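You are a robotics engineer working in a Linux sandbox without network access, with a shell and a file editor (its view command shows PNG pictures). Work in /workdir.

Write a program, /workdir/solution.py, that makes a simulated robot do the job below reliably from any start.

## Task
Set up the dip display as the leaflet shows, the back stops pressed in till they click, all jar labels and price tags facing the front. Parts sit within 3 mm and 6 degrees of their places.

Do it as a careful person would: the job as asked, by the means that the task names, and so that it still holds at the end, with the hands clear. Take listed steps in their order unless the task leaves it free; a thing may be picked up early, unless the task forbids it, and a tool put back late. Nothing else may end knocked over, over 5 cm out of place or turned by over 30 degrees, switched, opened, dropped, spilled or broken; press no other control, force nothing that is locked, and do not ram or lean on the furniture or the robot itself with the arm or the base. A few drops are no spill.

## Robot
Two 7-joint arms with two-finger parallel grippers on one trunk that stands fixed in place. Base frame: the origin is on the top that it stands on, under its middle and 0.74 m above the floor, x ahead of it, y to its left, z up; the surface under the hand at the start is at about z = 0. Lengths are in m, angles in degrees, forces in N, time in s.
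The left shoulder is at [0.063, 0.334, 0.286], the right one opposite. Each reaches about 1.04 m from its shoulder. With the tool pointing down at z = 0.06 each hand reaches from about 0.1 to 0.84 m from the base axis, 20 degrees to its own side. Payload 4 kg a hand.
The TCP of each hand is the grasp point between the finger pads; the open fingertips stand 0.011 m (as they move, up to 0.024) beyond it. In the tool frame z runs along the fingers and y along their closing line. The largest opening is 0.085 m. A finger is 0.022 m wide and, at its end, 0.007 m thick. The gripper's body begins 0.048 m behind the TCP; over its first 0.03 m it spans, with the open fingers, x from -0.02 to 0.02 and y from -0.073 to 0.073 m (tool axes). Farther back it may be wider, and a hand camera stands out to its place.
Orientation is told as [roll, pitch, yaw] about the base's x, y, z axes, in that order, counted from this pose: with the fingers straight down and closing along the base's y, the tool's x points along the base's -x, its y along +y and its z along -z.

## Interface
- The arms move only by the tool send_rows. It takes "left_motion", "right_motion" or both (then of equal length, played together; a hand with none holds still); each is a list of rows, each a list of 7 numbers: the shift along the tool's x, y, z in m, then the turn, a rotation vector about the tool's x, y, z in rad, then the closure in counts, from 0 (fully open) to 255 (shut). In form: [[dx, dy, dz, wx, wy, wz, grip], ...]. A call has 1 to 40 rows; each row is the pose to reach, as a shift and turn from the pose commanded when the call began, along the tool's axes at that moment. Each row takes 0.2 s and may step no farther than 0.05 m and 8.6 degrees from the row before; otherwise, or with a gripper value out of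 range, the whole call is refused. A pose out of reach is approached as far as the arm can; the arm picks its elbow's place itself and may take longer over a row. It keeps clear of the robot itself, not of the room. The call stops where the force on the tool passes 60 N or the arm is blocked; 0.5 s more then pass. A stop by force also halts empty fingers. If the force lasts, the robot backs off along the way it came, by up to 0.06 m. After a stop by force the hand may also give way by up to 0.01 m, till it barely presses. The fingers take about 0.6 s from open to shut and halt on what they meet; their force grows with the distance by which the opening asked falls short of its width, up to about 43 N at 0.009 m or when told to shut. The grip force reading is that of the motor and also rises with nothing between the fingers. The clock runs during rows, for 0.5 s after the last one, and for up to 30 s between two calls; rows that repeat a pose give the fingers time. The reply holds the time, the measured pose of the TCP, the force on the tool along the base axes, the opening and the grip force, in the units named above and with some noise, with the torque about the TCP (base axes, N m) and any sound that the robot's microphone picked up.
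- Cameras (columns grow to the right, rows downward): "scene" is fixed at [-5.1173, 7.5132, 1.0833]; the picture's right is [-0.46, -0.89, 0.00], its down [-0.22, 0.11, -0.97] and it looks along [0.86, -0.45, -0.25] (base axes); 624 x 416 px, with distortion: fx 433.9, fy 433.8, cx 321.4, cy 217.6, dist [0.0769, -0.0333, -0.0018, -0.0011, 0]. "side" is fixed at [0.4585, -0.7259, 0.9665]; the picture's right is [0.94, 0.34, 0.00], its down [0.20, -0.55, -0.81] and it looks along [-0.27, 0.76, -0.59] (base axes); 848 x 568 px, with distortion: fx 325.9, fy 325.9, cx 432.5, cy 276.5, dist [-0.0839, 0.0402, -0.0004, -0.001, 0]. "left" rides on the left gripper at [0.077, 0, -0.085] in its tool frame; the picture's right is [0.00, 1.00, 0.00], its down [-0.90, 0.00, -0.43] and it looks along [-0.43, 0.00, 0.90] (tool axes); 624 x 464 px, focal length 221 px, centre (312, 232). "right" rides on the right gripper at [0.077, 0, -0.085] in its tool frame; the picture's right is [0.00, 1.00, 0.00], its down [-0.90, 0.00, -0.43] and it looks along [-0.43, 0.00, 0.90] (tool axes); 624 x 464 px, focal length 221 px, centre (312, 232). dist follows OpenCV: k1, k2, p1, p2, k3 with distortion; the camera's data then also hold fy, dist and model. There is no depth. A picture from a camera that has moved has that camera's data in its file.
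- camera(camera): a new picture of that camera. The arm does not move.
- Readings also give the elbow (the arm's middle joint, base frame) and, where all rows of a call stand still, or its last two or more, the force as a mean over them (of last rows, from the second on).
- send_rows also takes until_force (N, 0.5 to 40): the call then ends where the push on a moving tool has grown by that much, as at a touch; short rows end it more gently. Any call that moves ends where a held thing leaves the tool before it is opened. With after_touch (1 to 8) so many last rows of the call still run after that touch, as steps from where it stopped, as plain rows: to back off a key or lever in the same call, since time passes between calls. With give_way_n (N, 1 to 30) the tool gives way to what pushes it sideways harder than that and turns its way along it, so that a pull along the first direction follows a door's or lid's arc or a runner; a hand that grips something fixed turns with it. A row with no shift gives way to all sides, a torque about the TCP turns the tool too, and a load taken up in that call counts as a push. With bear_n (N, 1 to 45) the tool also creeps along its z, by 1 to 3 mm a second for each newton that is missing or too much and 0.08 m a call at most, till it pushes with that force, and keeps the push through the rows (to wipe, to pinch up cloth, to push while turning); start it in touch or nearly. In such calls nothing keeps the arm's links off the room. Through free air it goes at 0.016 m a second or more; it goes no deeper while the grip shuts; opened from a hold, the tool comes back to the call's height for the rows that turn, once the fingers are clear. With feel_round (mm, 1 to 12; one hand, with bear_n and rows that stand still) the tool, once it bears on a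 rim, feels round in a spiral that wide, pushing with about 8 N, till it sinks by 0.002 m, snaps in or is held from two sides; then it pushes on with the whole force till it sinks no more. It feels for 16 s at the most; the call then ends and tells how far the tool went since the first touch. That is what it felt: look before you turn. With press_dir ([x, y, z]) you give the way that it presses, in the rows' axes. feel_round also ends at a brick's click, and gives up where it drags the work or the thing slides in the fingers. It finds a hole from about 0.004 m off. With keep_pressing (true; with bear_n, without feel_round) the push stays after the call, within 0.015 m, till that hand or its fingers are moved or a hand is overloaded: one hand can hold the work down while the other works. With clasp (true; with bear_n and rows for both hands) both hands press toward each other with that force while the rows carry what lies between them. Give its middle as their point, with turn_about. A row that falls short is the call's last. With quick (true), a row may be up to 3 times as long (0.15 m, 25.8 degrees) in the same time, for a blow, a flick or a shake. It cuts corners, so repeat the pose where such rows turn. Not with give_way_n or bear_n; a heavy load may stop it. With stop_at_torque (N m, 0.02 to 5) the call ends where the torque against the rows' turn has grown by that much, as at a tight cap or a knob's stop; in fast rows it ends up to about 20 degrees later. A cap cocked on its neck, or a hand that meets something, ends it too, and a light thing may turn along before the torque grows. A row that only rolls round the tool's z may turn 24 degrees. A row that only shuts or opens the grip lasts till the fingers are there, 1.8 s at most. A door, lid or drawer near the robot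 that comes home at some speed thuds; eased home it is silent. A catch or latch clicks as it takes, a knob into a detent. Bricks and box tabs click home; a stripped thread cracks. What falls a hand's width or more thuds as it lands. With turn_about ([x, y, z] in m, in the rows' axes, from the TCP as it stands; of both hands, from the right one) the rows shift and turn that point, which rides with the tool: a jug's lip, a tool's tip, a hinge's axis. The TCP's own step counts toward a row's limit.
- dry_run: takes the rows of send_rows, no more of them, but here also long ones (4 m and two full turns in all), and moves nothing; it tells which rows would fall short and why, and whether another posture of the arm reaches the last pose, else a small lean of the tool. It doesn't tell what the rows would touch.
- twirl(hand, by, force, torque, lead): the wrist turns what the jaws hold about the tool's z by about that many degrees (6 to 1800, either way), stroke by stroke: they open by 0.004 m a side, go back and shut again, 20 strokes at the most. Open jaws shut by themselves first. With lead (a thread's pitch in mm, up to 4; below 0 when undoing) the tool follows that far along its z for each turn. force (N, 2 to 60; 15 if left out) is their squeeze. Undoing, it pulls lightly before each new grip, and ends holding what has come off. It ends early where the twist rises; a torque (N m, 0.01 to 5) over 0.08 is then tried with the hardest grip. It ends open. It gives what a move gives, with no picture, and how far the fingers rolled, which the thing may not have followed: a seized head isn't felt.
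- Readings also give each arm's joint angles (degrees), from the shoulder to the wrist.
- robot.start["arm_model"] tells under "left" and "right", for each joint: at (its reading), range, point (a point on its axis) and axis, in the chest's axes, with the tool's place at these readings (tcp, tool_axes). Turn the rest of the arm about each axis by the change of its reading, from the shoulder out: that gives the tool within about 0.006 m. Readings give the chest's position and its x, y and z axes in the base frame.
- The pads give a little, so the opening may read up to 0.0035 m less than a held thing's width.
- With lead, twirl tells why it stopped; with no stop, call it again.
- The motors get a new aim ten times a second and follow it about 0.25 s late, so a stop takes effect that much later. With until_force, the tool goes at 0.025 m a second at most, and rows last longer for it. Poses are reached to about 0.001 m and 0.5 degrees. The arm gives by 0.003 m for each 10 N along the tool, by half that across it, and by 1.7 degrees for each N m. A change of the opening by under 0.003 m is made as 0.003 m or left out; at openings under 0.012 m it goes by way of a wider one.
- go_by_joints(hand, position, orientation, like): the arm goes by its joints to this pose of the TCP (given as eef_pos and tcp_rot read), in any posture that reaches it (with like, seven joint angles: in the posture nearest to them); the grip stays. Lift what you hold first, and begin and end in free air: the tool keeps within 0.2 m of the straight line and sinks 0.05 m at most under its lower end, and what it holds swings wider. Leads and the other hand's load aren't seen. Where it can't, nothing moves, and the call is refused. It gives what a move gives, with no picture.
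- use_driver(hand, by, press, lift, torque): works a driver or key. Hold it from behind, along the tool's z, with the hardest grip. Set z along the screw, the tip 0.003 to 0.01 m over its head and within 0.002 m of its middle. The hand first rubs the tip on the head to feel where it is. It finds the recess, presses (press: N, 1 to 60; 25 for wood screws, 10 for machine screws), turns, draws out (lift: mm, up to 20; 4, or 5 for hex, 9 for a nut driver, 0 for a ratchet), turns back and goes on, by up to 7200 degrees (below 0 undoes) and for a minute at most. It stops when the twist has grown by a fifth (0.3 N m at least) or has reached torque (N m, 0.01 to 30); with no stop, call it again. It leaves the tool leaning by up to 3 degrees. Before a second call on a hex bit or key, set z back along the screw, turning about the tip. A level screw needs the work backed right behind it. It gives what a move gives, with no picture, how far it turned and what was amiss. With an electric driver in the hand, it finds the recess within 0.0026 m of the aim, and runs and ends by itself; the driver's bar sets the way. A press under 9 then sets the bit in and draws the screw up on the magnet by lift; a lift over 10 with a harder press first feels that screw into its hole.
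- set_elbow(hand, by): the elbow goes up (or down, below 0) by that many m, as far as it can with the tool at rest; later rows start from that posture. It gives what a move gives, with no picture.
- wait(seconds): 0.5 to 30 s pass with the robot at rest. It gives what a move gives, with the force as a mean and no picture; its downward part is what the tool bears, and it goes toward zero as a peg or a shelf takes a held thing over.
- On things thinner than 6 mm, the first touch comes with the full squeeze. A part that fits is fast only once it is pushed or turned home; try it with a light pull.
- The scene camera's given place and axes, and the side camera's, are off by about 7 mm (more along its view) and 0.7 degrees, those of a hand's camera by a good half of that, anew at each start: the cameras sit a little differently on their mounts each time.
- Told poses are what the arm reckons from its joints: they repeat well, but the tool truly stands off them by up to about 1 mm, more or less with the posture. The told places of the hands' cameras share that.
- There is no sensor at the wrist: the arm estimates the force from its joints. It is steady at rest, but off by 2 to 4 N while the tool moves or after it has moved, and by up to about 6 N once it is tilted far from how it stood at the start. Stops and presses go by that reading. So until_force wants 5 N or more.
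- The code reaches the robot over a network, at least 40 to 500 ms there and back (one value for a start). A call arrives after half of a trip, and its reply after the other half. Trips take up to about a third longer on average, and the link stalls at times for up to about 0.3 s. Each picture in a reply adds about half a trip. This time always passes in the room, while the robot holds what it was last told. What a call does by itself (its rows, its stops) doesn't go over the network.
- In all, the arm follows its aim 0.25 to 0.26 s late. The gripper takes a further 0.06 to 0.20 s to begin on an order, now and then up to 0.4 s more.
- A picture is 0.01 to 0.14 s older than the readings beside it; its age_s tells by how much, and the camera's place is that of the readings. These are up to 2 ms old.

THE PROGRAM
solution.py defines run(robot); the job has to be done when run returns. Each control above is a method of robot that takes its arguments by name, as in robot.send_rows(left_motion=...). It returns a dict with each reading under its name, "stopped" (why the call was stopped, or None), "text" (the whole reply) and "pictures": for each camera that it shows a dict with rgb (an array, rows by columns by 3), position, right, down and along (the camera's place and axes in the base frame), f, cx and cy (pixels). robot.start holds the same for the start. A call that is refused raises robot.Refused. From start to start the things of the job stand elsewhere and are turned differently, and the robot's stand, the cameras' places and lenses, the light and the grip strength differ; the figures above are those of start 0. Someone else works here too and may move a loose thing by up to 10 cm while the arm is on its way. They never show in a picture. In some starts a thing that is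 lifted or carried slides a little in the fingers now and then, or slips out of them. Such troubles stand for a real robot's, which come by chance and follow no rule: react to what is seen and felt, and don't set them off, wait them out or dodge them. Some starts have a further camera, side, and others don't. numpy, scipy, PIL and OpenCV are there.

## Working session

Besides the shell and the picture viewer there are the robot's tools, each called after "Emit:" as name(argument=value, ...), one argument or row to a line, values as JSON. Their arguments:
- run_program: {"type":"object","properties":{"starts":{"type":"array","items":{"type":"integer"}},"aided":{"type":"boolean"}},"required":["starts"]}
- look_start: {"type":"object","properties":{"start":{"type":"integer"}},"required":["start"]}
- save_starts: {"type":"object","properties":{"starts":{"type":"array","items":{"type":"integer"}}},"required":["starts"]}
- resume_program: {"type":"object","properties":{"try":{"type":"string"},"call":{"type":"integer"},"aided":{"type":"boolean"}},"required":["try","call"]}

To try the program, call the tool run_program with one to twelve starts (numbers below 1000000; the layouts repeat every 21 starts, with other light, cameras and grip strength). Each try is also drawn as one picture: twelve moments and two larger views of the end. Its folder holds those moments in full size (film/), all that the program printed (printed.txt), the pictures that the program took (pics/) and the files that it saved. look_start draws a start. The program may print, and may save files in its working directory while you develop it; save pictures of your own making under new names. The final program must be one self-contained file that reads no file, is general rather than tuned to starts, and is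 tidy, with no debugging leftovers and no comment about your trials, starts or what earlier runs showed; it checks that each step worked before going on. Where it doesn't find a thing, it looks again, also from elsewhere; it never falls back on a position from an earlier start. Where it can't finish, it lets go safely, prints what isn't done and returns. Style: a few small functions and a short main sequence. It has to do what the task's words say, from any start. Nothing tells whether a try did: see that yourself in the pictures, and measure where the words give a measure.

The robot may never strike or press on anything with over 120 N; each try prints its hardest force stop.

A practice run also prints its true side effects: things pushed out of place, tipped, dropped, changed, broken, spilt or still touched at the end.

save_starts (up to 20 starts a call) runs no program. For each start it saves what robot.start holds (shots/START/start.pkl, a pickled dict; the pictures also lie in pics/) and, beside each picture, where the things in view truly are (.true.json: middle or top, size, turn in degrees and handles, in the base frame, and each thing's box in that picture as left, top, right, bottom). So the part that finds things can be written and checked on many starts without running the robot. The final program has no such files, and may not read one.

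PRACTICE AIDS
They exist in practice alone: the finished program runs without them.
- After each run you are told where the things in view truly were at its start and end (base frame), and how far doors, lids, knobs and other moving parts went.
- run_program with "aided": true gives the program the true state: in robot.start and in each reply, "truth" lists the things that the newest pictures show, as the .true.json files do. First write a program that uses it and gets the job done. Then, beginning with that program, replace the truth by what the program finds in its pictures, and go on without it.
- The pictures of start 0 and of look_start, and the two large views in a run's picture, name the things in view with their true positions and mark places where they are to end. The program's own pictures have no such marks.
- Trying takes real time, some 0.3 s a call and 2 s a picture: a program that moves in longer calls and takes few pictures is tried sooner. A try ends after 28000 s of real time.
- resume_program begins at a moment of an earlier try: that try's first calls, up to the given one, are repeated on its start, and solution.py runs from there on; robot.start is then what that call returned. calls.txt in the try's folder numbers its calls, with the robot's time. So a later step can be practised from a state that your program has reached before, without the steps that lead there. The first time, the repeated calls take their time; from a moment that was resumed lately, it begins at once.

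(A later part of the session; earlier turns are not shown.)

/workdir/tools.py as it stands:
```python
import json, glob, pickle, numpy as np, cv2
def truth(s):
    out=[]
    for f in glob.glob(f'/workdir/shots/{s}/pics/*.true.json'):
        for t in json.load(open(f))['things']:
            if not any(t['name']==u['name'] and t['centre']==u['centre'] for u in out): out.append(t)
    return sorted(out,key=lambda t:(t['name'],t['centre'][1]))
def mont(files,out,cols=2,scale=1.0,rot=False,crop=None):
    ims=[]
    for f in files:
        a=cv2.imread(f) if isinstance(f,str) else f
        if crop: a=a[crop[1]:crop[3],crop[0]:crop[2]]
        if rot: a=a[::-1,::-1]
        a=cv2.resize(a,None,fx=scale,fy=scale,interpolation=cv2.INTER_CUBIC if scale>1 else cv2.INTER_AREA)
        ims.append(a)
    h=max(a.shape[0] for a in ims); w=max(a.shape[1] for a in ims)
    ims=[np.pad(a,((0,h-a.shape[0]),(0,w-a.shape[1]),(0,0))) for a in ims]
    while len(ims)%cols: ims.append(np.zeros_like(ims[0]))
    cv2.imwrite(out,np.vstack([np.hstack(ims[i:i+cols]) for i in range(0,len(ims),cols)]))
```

View /workdir/m1.png

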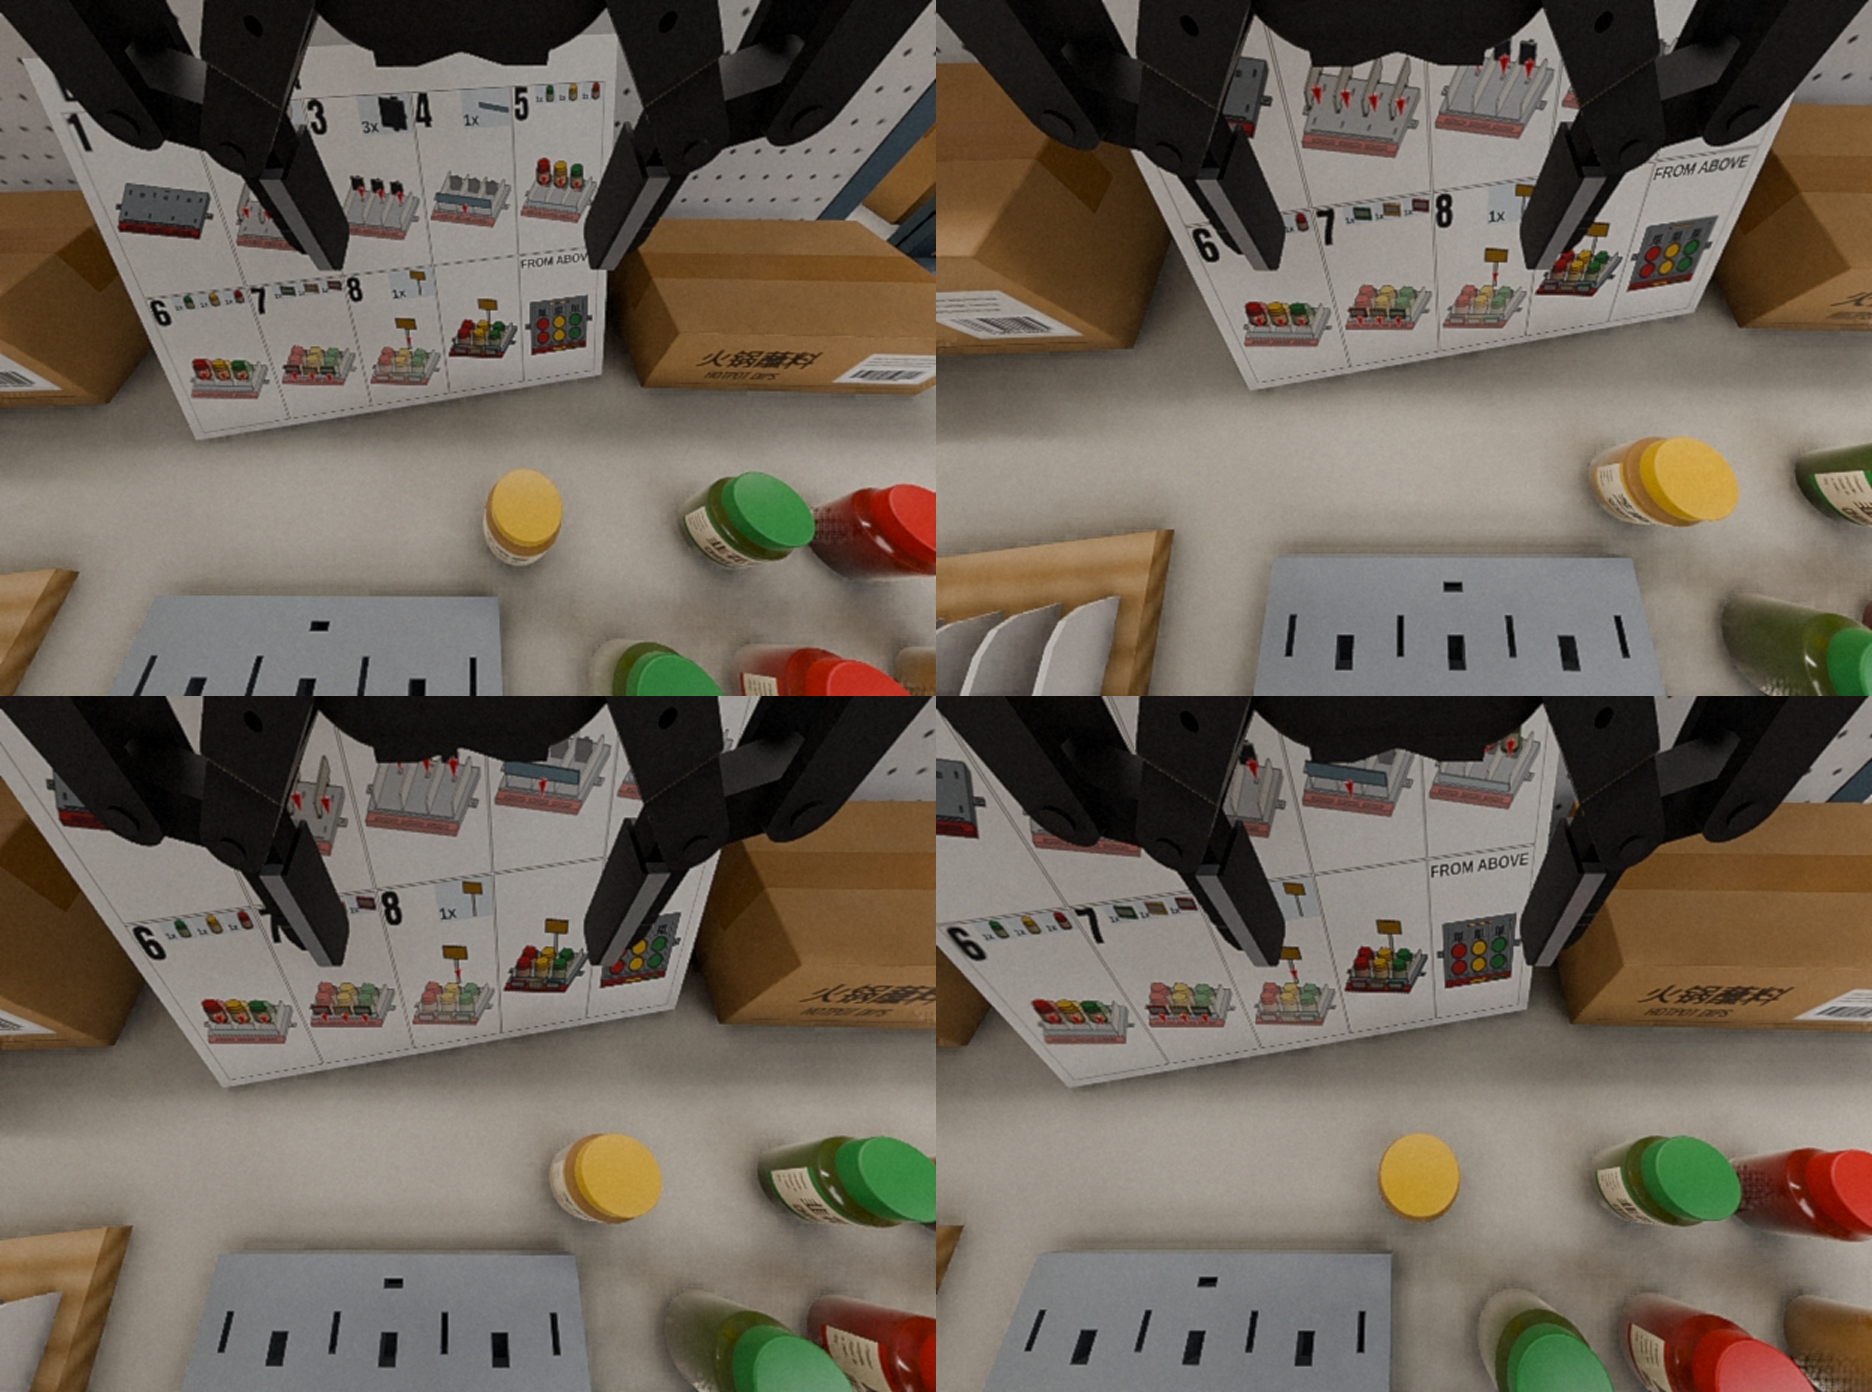

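View /workdir/m2.png

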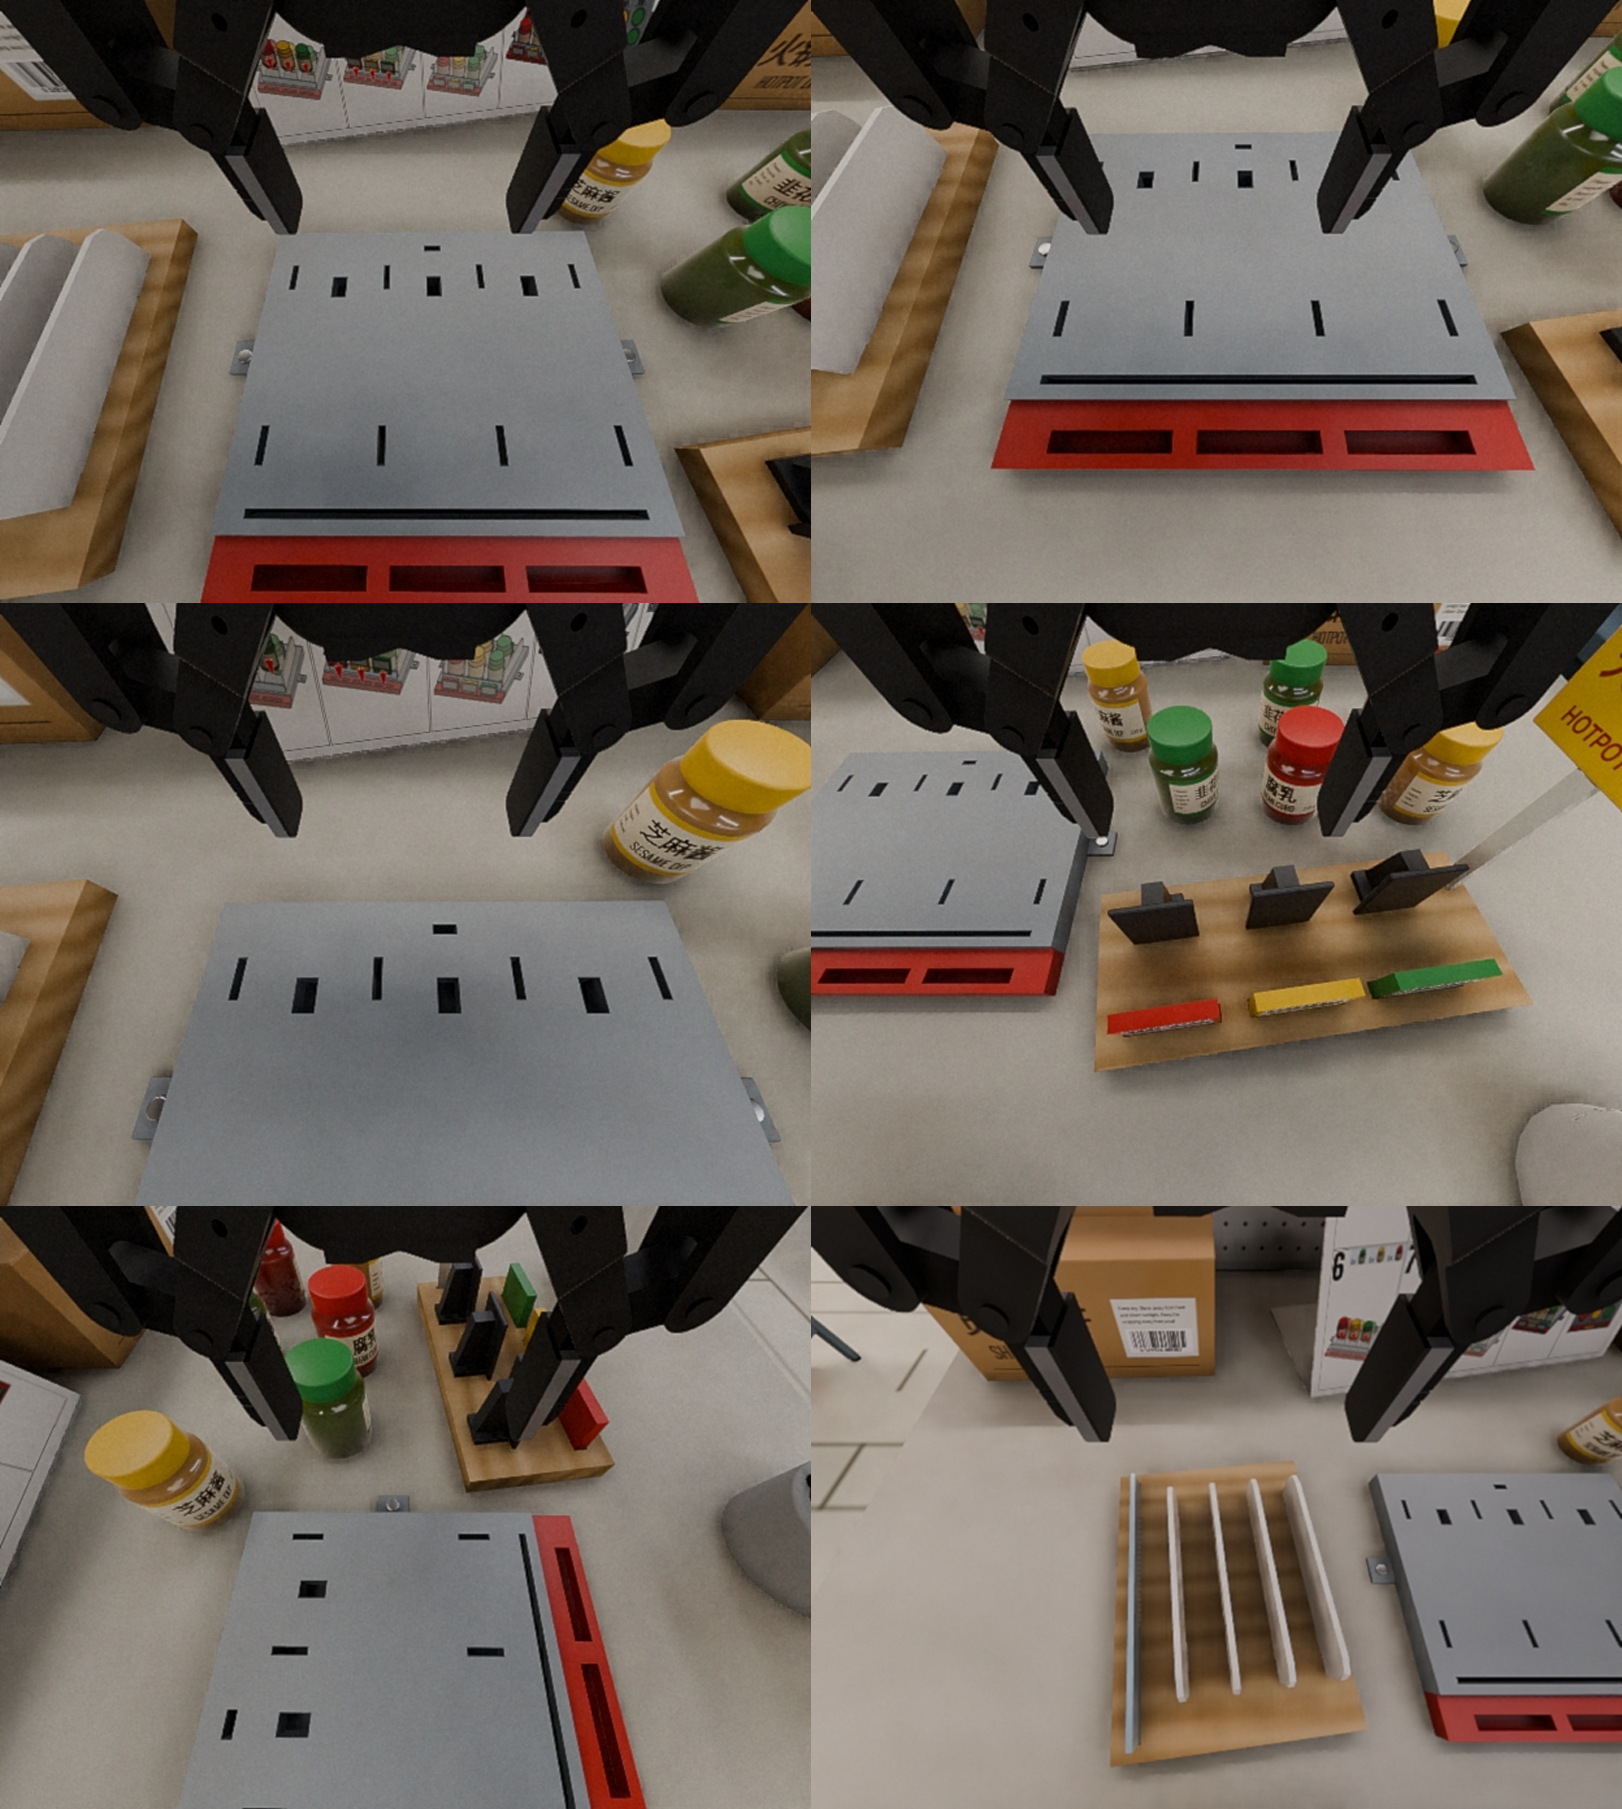

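```bash
cd /workdir; python3 -c "
from tools import *
np.set_printoptions(precision=3,suppress=True,linewidth=200)
def back(p,uv,z):
    d=p['along']+p['right']*(uv[0]-p['cx'])/p['f']+p['down']*(uv[1]-p['cy'])/p['f']
    return p['position']+d*(z-p['position'][2])/d[2]
for s in range(20):
    T=truth(s)
    g=lambda n:[(t['centre'][0],t['centre'][1],t['yaw']) for t in T if n in t['name']]
    print(s,'fence',g('fence'),'flag',g('flag'),'\n   tags',g('tag'),'\n   jars',g('jar'))
# overhead mosaics
outs=[]
for s in range(20):
    d=pickle.load(open(f'shots/{s}/start.pkl','rb'))
    X,Y=np.meshgrid(np.arange(0.65,-0.05,-0.003),np.arange(0.75,-0.85,-0.003),indexing='ij')
    P=np.stack([X,Y,0*X+0.018],-1); out=np.zeros(X.shape+(3,),np.uint8); best=np.full(X.shape,9.)
    for h in ('left','right'):
        p=d['pictures'][h]; q=P-p['position']; z=q@p['along']; u=q@p['right']/z*p['f']+p['cx']; v=q@p['down']/z*p['f']+p['cy']
        im=cv2.remap(p['rgb'],u.astype('f4'),v.astype('f4'),cv2.INTER_LINEAR); dist=np.linalg.norm(q,axis=-1)+(im.max(-1)<40)*0.3
        ok=(z>0)&(u>0)&(u<623)&(v>0)&(v<463)&(dist<best); out[ok]=im[ok]; best[ok]=dist[ok]
    out=out[...,::-1].copy()
    for y in (0.334,-0.334): cv2.circle(out,(int((0.75-y)/.003),int((0.65-0.063)/.003)),16,(255,0,255),1)
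    cv2.putText(out,str(s),(5,20),0,0.7,(0,255,255),2)
    outs.append(out)
mont(outs,'m1.png',3)
"
```

```text
0 fence [(0.269, 0.452, 6.0)] flag [(0.241, -0.293, 8.0)] 
   tags [(0.17, -0.251, -82.0), (0.149, -0.103, -82.0), (0.159, -0.177, -82.0)] 
   jars [(0.431, -0.199, -116.0), (0.337, -0.103, -31.0), (0.423, -0.296, -21.0), (0.335, -0.195, -130.0), (0.334, -0.302, -65.0), (0.433, -0.038, -123.0)]
1 fence [(0.175, 0.093, 27.0)] flag [(0.159, -0.675, 7.0)] 
   tags [(0.088, -0.633, -83.0), (0.068, -0.484, -83.0), (0.078, -0.559, -83.0)] 
   jars [(0.44, -0.558, -126.0), (0.258, -0.45, -31.0), (0.437, -0.655, -21.0), (0.285, -0.545, -130.0), (0.268, -0.642, -74.0), (0.389, -0.426, -88.0)]
2 fence [(0.353, 0.519, -10.0)] flag [(0.166, -0.245, -21.0)] 
   tags [(0.124, -0.173, -111.0), (0.178, -0.034, -111.0), (0.151, -0.104, -111.0)] 
   jars [(0.485, -0.085, -147.0), (0.335, -0.01, -35.0), (0.432, -0.223, -30.0), (0.335, -0.095, -130.0), (0.339, -0.218, -75.0), (0.43, 0.008, -107.0)]
3 fence [(0.188, 0.559, -1.0)] flag [(0.229, -0.246, 7.0)] 
   tags [(0.158, -0.203, -83.0)] 
   jars [(0.42, -0.095, -130.0), (0.326, -0.008, -33.0), (0.492, -0.192, -49.0), (0.335, -0.095, -130.0), (0.339, -0.229, -32.0), (0.42, -0.01, -105.0)]
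4 fence [(0.266, 0.538, 25.0)] flag [(0.15, -0.206, -1.0)] 
   tags [(0.086, -0.154, -91.0), (0.087, -0.079, -91.0)] 
   jars [(0.43, -0.096, -145.0), (0.335, -0.01, -35.0), (0.422, -0.221, -61.0), (0.25, -0.03, -116.0), (0.343, -0.166, -91.0), (0.457, 0.065, 110.0)]
5 fence [(0.235, 0.585, 10.0)] flag [(0.156, -0.163, -10.0)] 
   tags [(0.101, -0.101, -100.0), (0.114, -0.027, -100.0)] 
   jars [(0.417, -0.029, -99.0), (0.288, 0.048, -16.0), (0.388, -0.138, -55.0), (0.285, -0.045, -130.0), (0.293, -0.142, -62.0), (0.387, 0.115, -131.0)]
6 fence [(0.348, 0.566, -11.0)] flag [(0.174, -0.197, -18.0)] 
   tags [(0.129, -0.128, -108.0), (0.176, 0.014, -108.0), (0.152, -0.057, -108.0)] 
   jars [(0.508, -0.076, -115.0), (0.334, -0.006, -35.0), (0.47, -0.203, -23.0), (0.335, -0.095, -130.0), (0.335, -0.203, -73.0), (0.43, 0.012, -105.0)]
7 fence [(0.186, 0.229, 0.0)] flag [(0.236, -0.551, -4.0)] 
   tags [(0.185, -0.346, -94.0)] 
   jars [(0.42, -0.395, -130.0), (0.338, -0.3, -25.0), (0.501, -0.439, -10.0), (0.335, -0.395, -130.0), (0.345, -0.492, -63.0), (0.445, -0.303, -115.0)]
8 fence [(0.239, 0.572, 14.0)] flag [(0.229, -0.223, 19.0)] 
   tags [(0.15, -0.196, -71.0)] 
   jars [(0.49, -0.078, -140.0), (0.325, -0.018, -23.0), (0.458, -0.188, -15.0), (0.338, -0.097, -179.0), (0.348, -0.207, -66.0), (0.427, 0.01, -106.0)]
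9 fence [(0.321, 0.573, -6.0)] flag [(0.16, -0.189, 3.0)] 
   tags [(0.092, -0.142, -87.0), (0.083, 0.008, -87.0), (0.088, -0.067, -87.0)] 
   jars [(0.404, -0.114, -114.0), (0.238, 0.008, -6.0), (0.425, -0.195, -3.0), (0.244, -0.087, -151.0), (0.325, -0.213, -80.0), (0.424, -0.002, -114.0)]
10 fence [(0.217, 0.087, 20.0)] flag [(0.087, -0.7, -28.0)] 
   tags [(0.054, -0.624, -118.0), (0.124, -0.491, -118.0), (0.089, -0.558, -118.0)] 
   jars [(0.384, -0.494, -152.0), (0.295, -0.456, -46.0), (0.389, -0.648, -31.0), (0.285, -0.545, -130.0), (0.27, -0.631, -93.0), (0.413, -0.366, -75.0)]
11 fence [(0.315, 0.543, -2.0)] flag [(0.184, -0.213, 2.0)] 
   tags [(0.118, -0.163, -88.0), (0.113, -0.013, -88.0), (0.115, -0.088, -88.0)] 
   jars [(0.411, -0.078, -142.0), (0.301, 0.005, -43.0), (0.507, -0.136, -41.0), (0.292, -0.099, -108.0), (0.397, -0.198, -87.0), (0.44, 0.031, -90.0)]
12 fence [(0.193, 0.164, 24.0)] flag [(0.247, -0.657, 6.0)] 
   tags [(0.176, -0.613, -84.0), (0.16, -0.464, -84.0), (0.168, -0.539, -84.0)] 
   jars [(0.427, -0.483, -158.0), (0.335, -0.41, -35.0), (0.443, -0.611, -45.0), (0.335, -0.495, -130.0), (0.339, -0.628, -76.0), (0.439, -0.377, -98.0)]
13 fence [(0.263, 0.518, -100.0), (0.275, 0.589, -10.0)] flag [(0.157, -0.177, 2.0)] 
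   tags [] 
   jars [(0.402, -0.059, 175.0), (0.245, 0.053, -37.0), (0.414, -0.156, -59.0), (0.285, -0.045, -130.0), (0.253, -0.171, -38.0), (0.381, 0.048, -121.0)]
14 fence [(0.23, 0.118, -6.0)] flag [(0.145, -0.663, 22.0)] 
   tags [(0.065, -0.639, -68.0), (0.01, -0.5, -68.0), (0.038, -0.57, -68.0)] 
   jars [(0.426, -0.544, -128.0), (0.281, -0.461, -19.0), (0.391, -0.672, -21.0), (0.285, -0.545, -130.0), (0.289, -0.638, -85.0), (0.388, -0.408, -70.0)]
15 fence [(0.197, 0.139, -6.0)] flag [(0.239, -0.642, 11.0)] 
   tags [(0.165, -0.605, -79.0), (0.135, -0.458, -79.0), (0.15, -0.532, -79.0)] 
   jars [(0.42, -0.495, -130.0), (0.335, -0.408, -32.0), (0.504, -0.508, -8.0), (0.335, -0.495, -130.0), (0.323, -0.618, -87.0), (0.423, -0.384, -96.0)]
16 fence [(0.236, 0.576, 4.0)] flag [(0.146, -0.142, -8.0)] 
   tags [(0.09, -0.082, -98.0), (0.111, 0.066, -98.0), (0.1, -0.008, -98.0)] 
   jars [(0.38, -0.048, -95.0), (0.263, 0.049, -33.0), (0.39, -0.146, 3.0), (0.285, -0.045, -130.0), (0.305, -0.16, -53.0), (0.397, 0.1, -100.0)]
17 fence [(0.252, 0.535, 7.0)] flag [(0.244, -0.186, 18.0)] 
   tags [(0.166, -0.157, -72.0)] 
   jars [(0.42, -0.095, -130.0), (0.35, -0.01, -13.0), (0.511, -0.13, 0.0), (0.335, -0.095, -130.0), (0.408, -0.196, -84.0), (0.434, 0.028, -77.0)]
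18 fence [(0.184, 0.068, 0.0)] flag [(0.125, -0.678, -1.0)] 
   tags [(0.06, -0.626, -91.0), (0.062, -0.476, -91.0), (0.061, -0.551, -91.0)] 
   jars [(0.403, -0.56, -142.0), (0.29, -0.453, -37.0), (0.42, -0.661, -32.0), (0.285, -0.545, -130.0), (0.293, -0.658, -66.0), (0.371, -0.442, -91.0)]
19 fence [(0.389, 0.518, -30.0)] flag [(0.167, -0.228, -1.0)] 
   tags [(0.104, -0.175, -91.0), (0.107, -0.025, -91.0), (0.105, -0.1, -91.0)] 
   jars [(0.429, -0.003, -105.0), (0.269, 0.003, -70.0), (0.487, -0.201, -16.0), (0.335, -0.095, -130.0), (0.383, -0.203, -71.0), (0.451, 0.101, -82.0)]
```

View /workdir/m1.png

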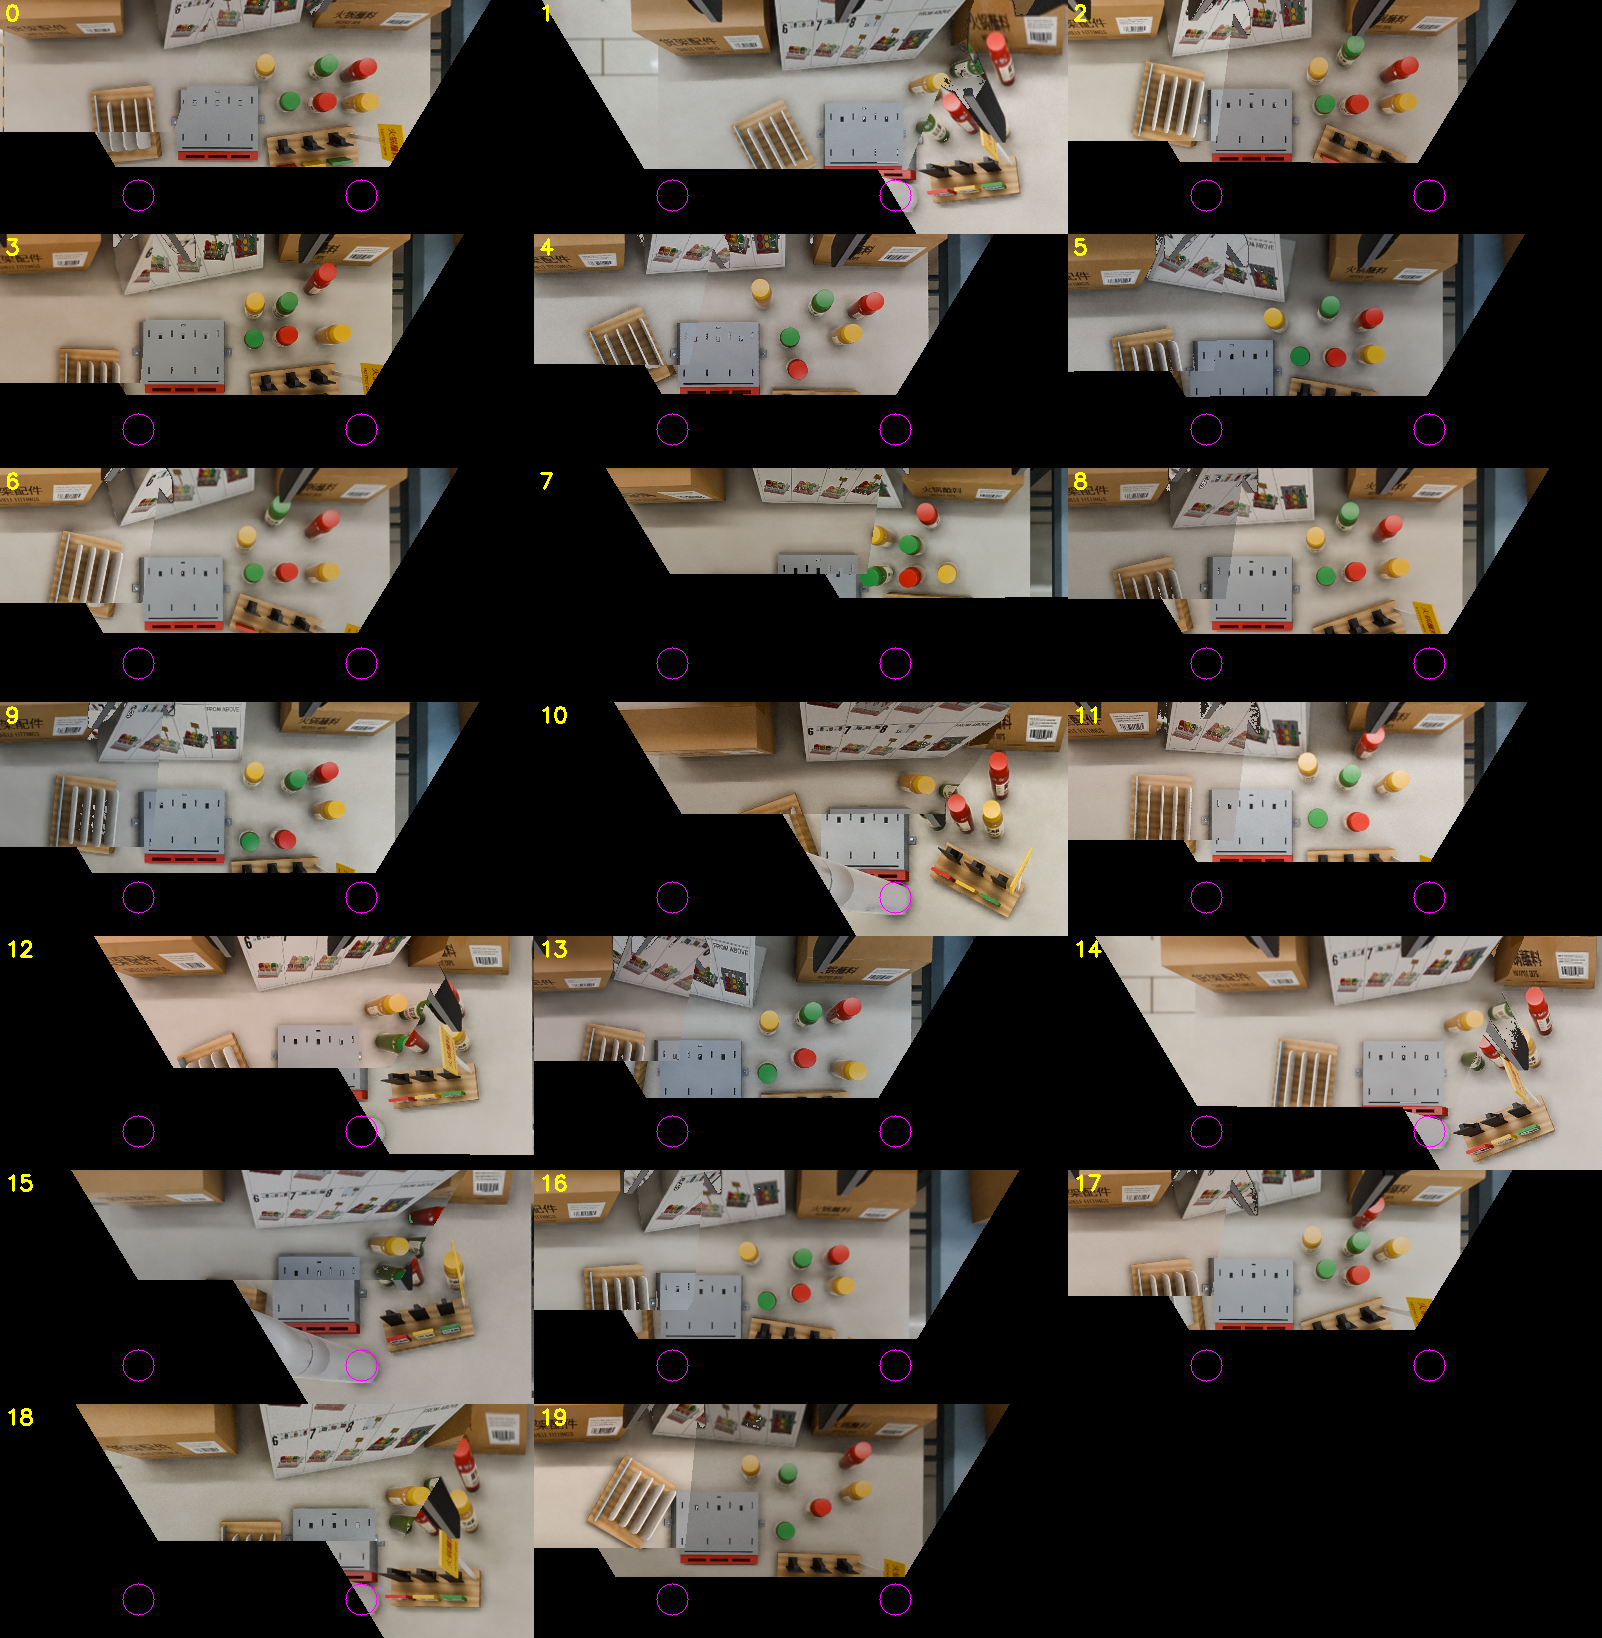

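```bash
cd /workdir; cat > kin.py <<'EOF'
import numpy as np
from scipy.spatial.transform import Rotation as Rot
R0=np.diag([-1.,1,-1])
def rot(roll=0,pitch=0,yaw=0): return Rot.from_euler('xyz',[roll,pitch,yaw],degrees=True).as_matrix()@R0
def skew(a): return np.array([[0,-a[2],a[1]],[a[2],0,-a[0]],[-a[1],a[0],0]])
class Kin:
    def __init__(s,start,name):
        m=start['arm_model'][name]; c=np.array(start['chest position'])
        s.q0=np.radians(m['at']); s.lim=np.radians(m['range']); s.pt=np.array(m['point'])+c
        s.ax=np.array(m['axis']); s.ax/=np.linalg.norm(s.ax,axis=1)[:,None]
        s.tcp=np.array(m['tcp'])+c; s.Rt=Rot.from_matrix(np.array(m['tool_axes']).T).as_matrix()
        s.K=[skew(a) for a in s.ax]
    def fk(s,q):
        q=np.atleast_2d(q); n=len(q); R=np.tile(np.eye(3),(n,1,1)); t=np.zeros((n,3)); P=[];A=[]
        for i in range(7):
            P.append(R@s.pt[i]+t); A.append(R@s.ax[i])
            d=(q[:,i]-s.q0[i])[:,None,None]
            R=R@(np.eye(3)+np.sin(d)*s.K[i]+(1-np.cos(d))*(s.K[i]@s.K[i])); t=P[-1]-R@s.pt[i]
        return R@s.tcp+t,R@s.Rt,np.stack(P,1),np.stack(A,1)
    def ik(s,p,R,q,it=40,margin=0.0):
        q=np.atleast_2d(q).copy()
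        for _ in range(it):
            pp,RR,P,A=s.fk(q)
            e=np.hstack([p-pp,0.3*Rot.from_matrix(R@RR.transpose(0,2,1)).as_rotvec()])
            J=np.concatenate([np.cross(A,pp[:,None]-P),0.3*A],2).transpose(0,2,1)
            dq=(J.transpose(0,2,1)@np.linalg.solve(J@J.transpose(0,2,1)+1e-4*np.eye(6),e[...,None]))[...,0]
            dq/=np.maximum(1,np.abs(dq).max(1,keepdims=True)/0.4)
            q=np.clip(q+dq,s.lim[:,0]+margin,s.lim[:,1]-margin)
        return q,np.linalg.norm(e,axis=1)
EOF
python3 -c "
from kin import *; import pickle
np.set_printoptions(precision=4,suppress=True,linewidth=200)
d=pickle.load(open('shots/0/start.pkl','rb'))
for h in ('left','right'):
    k=Kin(d,h); p,R,P,A=k.fk(np.zeros(7)); print(h,p,R,P,A,sep='\n')
k=Kin(d,'right'); print(k.fk(np.radians([58.4, 5.2, 13.4, 112.4, -1.3, 62.5, 45.7]))[:2])
k=Kin(d,'left'); print(k.fk(np.radians([-0.5, 22.4, 11.8, 101.0, -5.6, 57.3, 8.2]))[:2])
"
```

```text
left
[[0.0602 0.3286 1.3304]]
[[[-1.      0.      0.0001]
  [-0.     -1.      0.    ]
  [ 0.0001  0.      1.    ]]]
[[[0.0601 0.33   0.1575]
  [0.0601 0.3354 0.2858]
  [0.0601 0.3417 0.4962]
  [0.0602 0.3354 0.7066]
  [0.0602 0.3291 0.9149]
  [0.0602 0.3289 1.0209]
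  [0.0602 0.3287 1.1884]]]
[[[ 0.      0.     -1.    ]
  [ 0.0001  1.      0.    ]
  [-0.     -0.      1.    ]
  [ 0.0001  1.     -0.0001]
  [-0.      0.0001  1.    ]
  [ 0.      1.     -0.0001]
  [ 0.0001  0.      1.    ]]]
right
[[ 0.0601 -0.3286  1.3305]]
[[[-1.  0. -0.]
  [-0. -1.  0.]
  [-0.  0.  1.]]]
[[[ 0.0601 -0.33    0.1575]
  [ 0.0601 -0.3354  0.2858]
  [ 0.0601 -0.3418  0.4962]
  [ 0.0601 -0.3353  0.7066]
  [ 0.0601 -0.3291  0.9151]
  [ 0.0601 -0.3288  1.021 ]
  [ 0.0601 -0.3286  1.1884]]]
[[[ 0.      0.      1.    ]
  [-0.      1.      0.    ]
  [ 0.0001 -0.     -1.    ]
  [-0.      1.      0.    ]
  [-0.     -0.0001 -1.    ]
  [ 0.0001  1.      0.    ]
  [ 0.     -0.     -1.    ]]]
(array([[ 0.2804, -0.0992,  0.2502]]), array([[[-0.0026,  1.    ,  0.0012],
        [ 1.    ,  0.0026, -0.0001],
        [-0.0001,  0.0012, -1.    ]]]))
(array([[0.4783, 0.3941, 0.1938]]), array([[[ 0.994 ,  0.1091, -0.0018],
        [ 0.1091, -0.994 , -0.0047],
        [-0.0023,  0.0045, -1.    ]]]))
```

```bash
cd /workdir; cat >> tools.py <<'EOF'
def ray(p,uv): 
    return p['along']+p['right']*(uv[0]-p['cx'])/p['f']+p['down']*(uv[1]-p['cy'])/p['f']
def back(p,uv,z):
    d=ray(p,uv); return p['position']+d*(z-p['position'][2])/d[2]
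def tri(obs):
    A=np.zeros((3,3)); b=np.zeros(3)
    for p,uv in obs:
        d=ray(p,uv); d/=np.linalg.norm(d); M=np.eye(3)-np.outer(d,d); A+=M; b+=M@p['position']
    return np.linalg.solve(A,b)
def ld(f): return pickle.load(open(f,'rb'))
np.set_printoptions(precision=4,suppress=True,linewidth=200)
EOF
python3 -c "
from tools import *
P=[ld(f'runs/004_start0/leaf{i}.pkl')['pic'] for i in range(4)]
u=lambda x,y,i:(623-(x-936*(i%2))/1.5,463-(y-696*(i//2))/1.5)
print(back(P[0],u(196,438,0),0),back(P[0],u(602,373,0),0))
print('from above',tri([(P[0],u(558,325,0)),(P[1],u(1671,253,1)),(P[3],u(1478,952,3))]))
print('6',tri([(P[0],u(161,312,0)),(P[1],u(1205,245,1)),(P[2],u(147,943,2)),(P[3],u(966,942,3))]))
print('8',tri([(P[0],u(354,290,0)),(P[1],u(1444,210,1)),(P[2],u(392,908,2))]))
print('arrow4',tri([(P[0],u(466,208,0)),(P[2],u(542,786,2)),(P[3],u(1350,788,3))]))
"
```

```text
[0.5185 0.2725 0.    ] [ 0.5984 -0.1563  0.    ]
from above [ 0.6108 -0.0928  0.0683]
6 [0.5791 0.2624 0.1153]
8 [0.6072 0.1022 0.1176]
arrow4 [0.6554 0.0023 0.1682]
```

```bash
cd /workdir; cat kin.py > lib0.py; cat >> lib0.py <<'EOF'
import cv2, pickle, time
np.set_printoptions(precision=4,suppress=True,linewidth=200)
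CAMP=np.array([0.077,0,-0.085]); CAMR=np.array([[0,1,0],[-0.9025,0,-0.4307],[-0.4307,0,0.9025]]).T
def euler(R): return Rot.from_matrix(R@R0).as_euler('xyz',degrees=True)
def aim(eye,target,down):
    z=np.array(target,float)-eye; z/=np.linalg.norm(z); y=np.array(down,float)-z*np.dot(down,z); y/=np.linalg.norm(y)
    R=np.stack([np.cross(y,z),y,z],1)@CAMR.T
    return np.array(eye)-R@CAMP,R
class Hand:
    def __init__(s,robot,name,start=None):
        s.robot=robot; s.name=name; s.grip=0; s.read(robot.start); s.sync(); s.kin=Kin(start or robot.start,name)
    def read(s,r):
        s.last=r; s.mp=np.array(r[s.name+'_eef_pos']); s.mR=rot(*r[s.name+'_tcp_rot']); s.gap=r[s.name+'_finger_gap']; s.force=np.array(r[s.name+'_ft_force']); s.q=np.radians(r[s.name+'_joint angles'])
    def sync(s): s.p=s.mp.copy(); s.R=s.mR.copy()
    def rows(s,p,R,grip,step=0.045,astep=8):
        d=s.R.T@(np.array(p)-s.p); w=Rot.from_matrix(s.R.T@R).as_rotvec()
        n=int(max(1,np.ceil(np.linalg.norm(d)/step),np.ceil(np.degrees(np.linalg.norm(w))/astep)))
        return [[*map(float,d*k/n),*map(float,w*k/n),grip] for k in range(1,n+1)]
    def move(s,p=None,R=None,grip=None,step=0.045,hold=0,**kw):
        p=s.p if p is None else np.array(p,float); R=s.R if R is None else R
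        if grip is not None: s.grip=grip
        rows=s.rows(p,R,s.grip,step); rows+=[rows[-1]]*hold
        r=s.robot.send_rows(**{s.name+'_motion':rows},**kw); s.read(r)
        s.p=p.copy(); s.R=R.copy()
        e=np.linalg.norm(s.mp-p); a=np.degrees(Rot.from_matrix(s.mR.T@R).magnitude())
        if r['stopped'] or e>0.005 or a>2: print('stopped',r['stopped'],e,a); s.sync()
        return r
    def goto(s,p,R):
        rng=np.random.default_rng(0)
        seeds=np.vstack([s.q,np.radians([0,20,0,90,0,70,0])+rng.uniform(-1,1,(60,7))*np.radians([150,20,60,20,60,20,170])])
        q,e=s.kin.ik(np.array(p),R,seeds,margin=0.1)
        _,_,P,_=s.kin.fk(q)
        cost=1000*e-5*P[:,3,2]+0.05*np.abs(q-s.q).sum(1)
        q=q[np.argmin(cost)]
        r=s.robot.go_by_joints(hand=s.name,position=[float(x) for x in p],orientation=[float(x) for x in euler(R)],like=[float(x) for x in np.degrees(q)])
        s.read(r); s.p=np.array(p,float); s.R=R.copy()
        print('goto',np.degrees(q).round(),np.degrees(s.q).round(),(s.mp-p)*1000,r['stopped'],r['t'])
        return r
    def pic(s,tag=None):
        r=s.robot.camera(camera=s.name)
        p=r['pictures'][s.name]
        if tag: pickle.dump({'pic':p,'p':s.mp,'R':s.mR,'gap':s.gap,'truth':r.get('truth'),'q':s.q},open(tag+'.pkl','wb')); cv2.imwrite(tag+'.png',p['rgb'][...,::-1])
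        return p
EOF
cat lib0.py > solution.py; cat >> solution.py <<'EOF'
def run(robot):
    L=Hand(robot,'left'); R=Hand(robot,'right')
    L.move([0.35,0.55,0.3])
    o=np.array([0.5185,0.2725,0]); a=np.array([0.183,-0.983,0]); n=np.array([0.983,0.183,0]); up=n*0.43+np.array([0,0,0.903]); nn=n*0.903-np.array([0,0,0.43])
    for row,h in enumerate([0.215,0.115]):
        for k in range(5):
            t=o+a*(0.05+0.084*k)+up*h
            p,Rr=aim(t-nn*0.145,t,up)
            if row==0 and k==0: R.goto(p-0.05*nn,Rr)
            R.move(p-0.03*nn,Rr); R.move(p,Rr,hold=1); R.pic(f'leaf{row}{k}')
            R.move(p-0.03*nn,Rr)
    print(robot.dry_run(right_motion=[[0,0,-0.1,0,0,0,0],[0.5,0,-0.1,0,0,0,0]]))
    R.move([0.35,0.0,0.25])
    # show parts
    def show(name,c,yaw,grips):
        L.goto([c[0],c[1],0.25],rot(0,0,yaw)); L.move(grip=150)
        L.move([c[0],c[1],0.12],hold=1); L.pic(name+'_above')
        L.move([c[0],c[1],c[2]],hold=1); L.pic(name+'_pre')
        r=L.move(grip=255); print(name,L.gap,r['left_grip_force'],L.force); L.pic(name+'_held')
        r=L.move([c[0],c[1],c[2]+0.03],step=0.01); print(L.gap,L.force)
        L.move([c[0],c[1],0.22]); L.pic(name+'_up')
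        L.move([0.33,0.15,0.22],hold=1); L.pic(name+'_show')
        t=np.array([0.33,0.15,0.2])
        for i,(e,dn) in enumerate([((0,-0.17,0),(0,0,1)),((0.08,-0.15,-0.03),(0,0,1)),((-0.1,-0.14,0.02),(0,0,1))]):
            p,Rr=aim(t+e,t+[0,0,0.04],dn)
            if i==0: R.goto(p+[0,-0.1,0.05],Rr)
            R.move(p,Rr,hold=1); R.pic(f'{name}_side{i}')
        R.move(R.p+[0,-0.1,0.05])
        L.move([c[0],c[1],0.22]); L.move([c[0],c[1],c[2]+0.03],hold=1)
        r=L.move([c[0],c[1],c[2]],until_force=10); print(L.mp,L.force)
        L.move(grip=150); L.move([c[0],c[1],0.25])
    show('div',[0.285,0.309,0.05],6+180,0)
EOF
```

```text
(no output)
```

Emit:
run_program(
  starts=[0],
  aided=true,
)

```text
start 0: the program ran to its end; ended at 80 s after 70 calls; force stops 0; side effects: none; picture: runs/005_start0/film.png
truly, at the start (base frame, m): lane divider middle [0.273, 0.416, 0.034], turned -84.0 degrees; lane divider middle [0.277, 0.38, 0.034], turned -84.0 degrees; lane divider middle [0.281, 0.344, 0.034], turned -84.0 degrees; lane divider middle [0.285, 0.309, 0.034], turned -84.0 degrees; front fence middle [0.269, 0.452, 0.023], turned 6.0 degrees; red price tag middle [0.149, -0.103, 0.026], turned -82.0 degrees; red bean curd jar middle [0.335, -0.195, 0.037], turned -130.0 degrees; red bean curd jar middle [0.423, -0.296, 0.037], turned -21.0 degrees; yellow price tag middle [0.159, -0.177, 0.026], turned -82.0 degrees; yellow sesame dip jar middle [0.334, -0.302, 0.037], turned -65.0 degrees; yellow sesame dip jar middle [0.433, -0.038, 0.037], turned -123.0 degrees; green price tag middle [0.17, -0.251, 0.026], turned -82.0 degrees; green chive dip jar middle [0.337, -0.103, 0.037], turned -31.0 degrees; green chive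 dip jar middle [0.431, -0.199, 0.037], turned -116.0 degrees; offer flag middle [0.241, -0.293, 0.083], turned 8.0 degrees; back stop middle [0.214, -0.094, 0.037], turned -82.0 degrees
truly, at the end (base frame, m): lane divider middle [0.273, 0.416, 0.034], turned -84.0 degrees; lane divider middle [0.277, 0.38, 0.034], turned -84.0 degrees; lane divider middle [0.281, 0.344, 0.034], turned -84.0 degrees; lane divider middle [0.286, 0.308, 0.034], turned -84.0 degrees; front fence middle [0.269, 0.452, 0.023], turned 6.0 degrees; red price tag middle [0.149, -0.103, 0.026], turned -82.0 degrees; red bean curd jar middle [0.335, -0.195, 0.037], turned -130.0 degrees; red bean curd jar middle [0.423, -0.296, 0.037], turned -21.0 degrees; yellow price tag middle [0.159, -0.177, 0.026], turned -82.0 degrees; yellow sesame dip jar middle [0.334, -0.302, 0.037], turned -65.0 degrees; yellow sesame dip jar middle [0.433, -0.038, 0.037], turned -123.0 degrees; green price tag middle [0.17, -0.251, 0.026], turned -82.0 degrees; green chive dip jar middle [0.337, -0.103, 0.037], turned -31.0 degrees; green chive dip jar middle [0.431, -0.199, 0.037], turned -116.0 degrees; offer flag middle [0.241, -0.293, 0.083], turned 8.0 degrees; back stop middle [0.214, -0.094, 0.037], turned -82.0 degrees
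name': 'lane divider', 'centre': [0.281, 0.344, 0.034], 'size': [0.004, 0.16, 0.052], 'yaw': -84.0, 'tilt': 0, 'foot_top_z': [0.008, 0.06]}, {'name': 'lane divider', 'centre': [0.285, 0.309, 0.034], 'size': [0.004, 0.16, 0.052], 'yaw': -84.0, 'tilt': 0, 'foot_top_z': [0.008, 0.06]}, {'name': 'front fence', 'centre': [0.269, 0.452, 0.023], 'size': [0.208, 0.004, 0.034], 'yaw': 6.0, 'tilt': 0, 'foot_top_z': [0.006, 0.04]}, {'name': 'red price tag', 'centre': [0.149, -0.103, 0.026], 'size': [0.056, 0.009, 0.042], 'yaw': -82.0, 'tilt': 0, 'foot_top_z': [0.005, 0.047]}, {'name': 'red bean curd jar', 'centre': [0.335, -0.195, 0.037], 'size': [0.054, 0.054, 0.074], 'yaw': -130.0, 'tilt': 0, 'foot_top_z': [0.0, 0.074]}, {'name': 'red bean curd jar', 'centre': [0.423, -0.296, 0.037], 'size': [0.054, 0.054, 0.074], 'yaw': -21.0, 'tilt': 0, 'foot_top_z': [0.0, 0.074]}, {'name': 'yellow price tag', 'centre': [0.159, -0.177, 0.026], 'size': [0.056, 0.009, 0.042], 'yaw': -82.0, 'tilt': 0, 'foot_top_z': [0.005, 0.047]}, {'name': 'yellow sesame dip jar', 'centre': [0.334, -0.302, 0.037], 'size': [0.054, 0.054, 0.074], 'yaw': -65.0, 'tilt': 0, 'foot_top_z': [0.0, 0.074]}, {'name': 'yellow sesame dip jar', 'centre': [0.433, -0.038, 0.037], 'size': [0.054, 0.054, 0.074], 'yaw': -123.0, 'tilt': 0, 'foot_top_z': [0.0, 0.074]}, {'name': 'green price tag', 'centre': [0.17, -0.251, 0.026], 'size': [0.056, 0.009, 0.042], 'yaw': -82.0, 'tilt': 0, 'foot_top_z': [0.005, 0.047]}, {'name': 'green chive dip jar', 'centre': [0.337, -0.103, 0.037], 'size': [0.054, 0.054, 0.074], 'yaw': -31.0, 'tilt': 0, 'foot_top_z': [0.0, 0.074]}, {'name': 'green chive dip jar', 'centre': [0.431, -0.199, 0.037], 'size': [0.054, 0.054, 0.074], 'yaw': -116.0, 'tilt': 0, 'foot_top_z': [0.0, 0.074]}, {'name': 'offer flag',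 'centre': [0.241, -0.293, 0.083], 'size': [0.08, 0.005, 0.155], 'yaw': 8.0, 'tilt': 1, 'foot_top_z': [0.005, 0.16]}, {'name': 'back stop', 'centre': [0.214, -0.094, 0.037], 'size': [0.044, 0.032, 0.062], 'yaw': -82.0, 'tilt': 0, 'foot_top_z': [0.006, 0.068]}], 'pictures': {}}
goto [ 17.  -8.  10. 125.   2.  63. -13.] [ 18.  -8.  11. 125.   2.  63. -14.] [ 0.1  0.2 -0.5] None 44.3
div 0.0041 38.3 [ 3.5 -1.8  0.8]
0.0041 [1.2 1.6 2.8]
goto [ 11.  24.  12. 138.  93. -83. 161.] [  9.  24.  10. 138.  93. -82. 161.] [-0.2    -0.3241  0.0251] None 65.0
stopped None 0.032015709573070074 25.282453188876424
stopped None 0.10003124511871277 0.10000000000000218
[0.2856 0.3085 0.0501] [ 1.4 -0.7  6.7]
```

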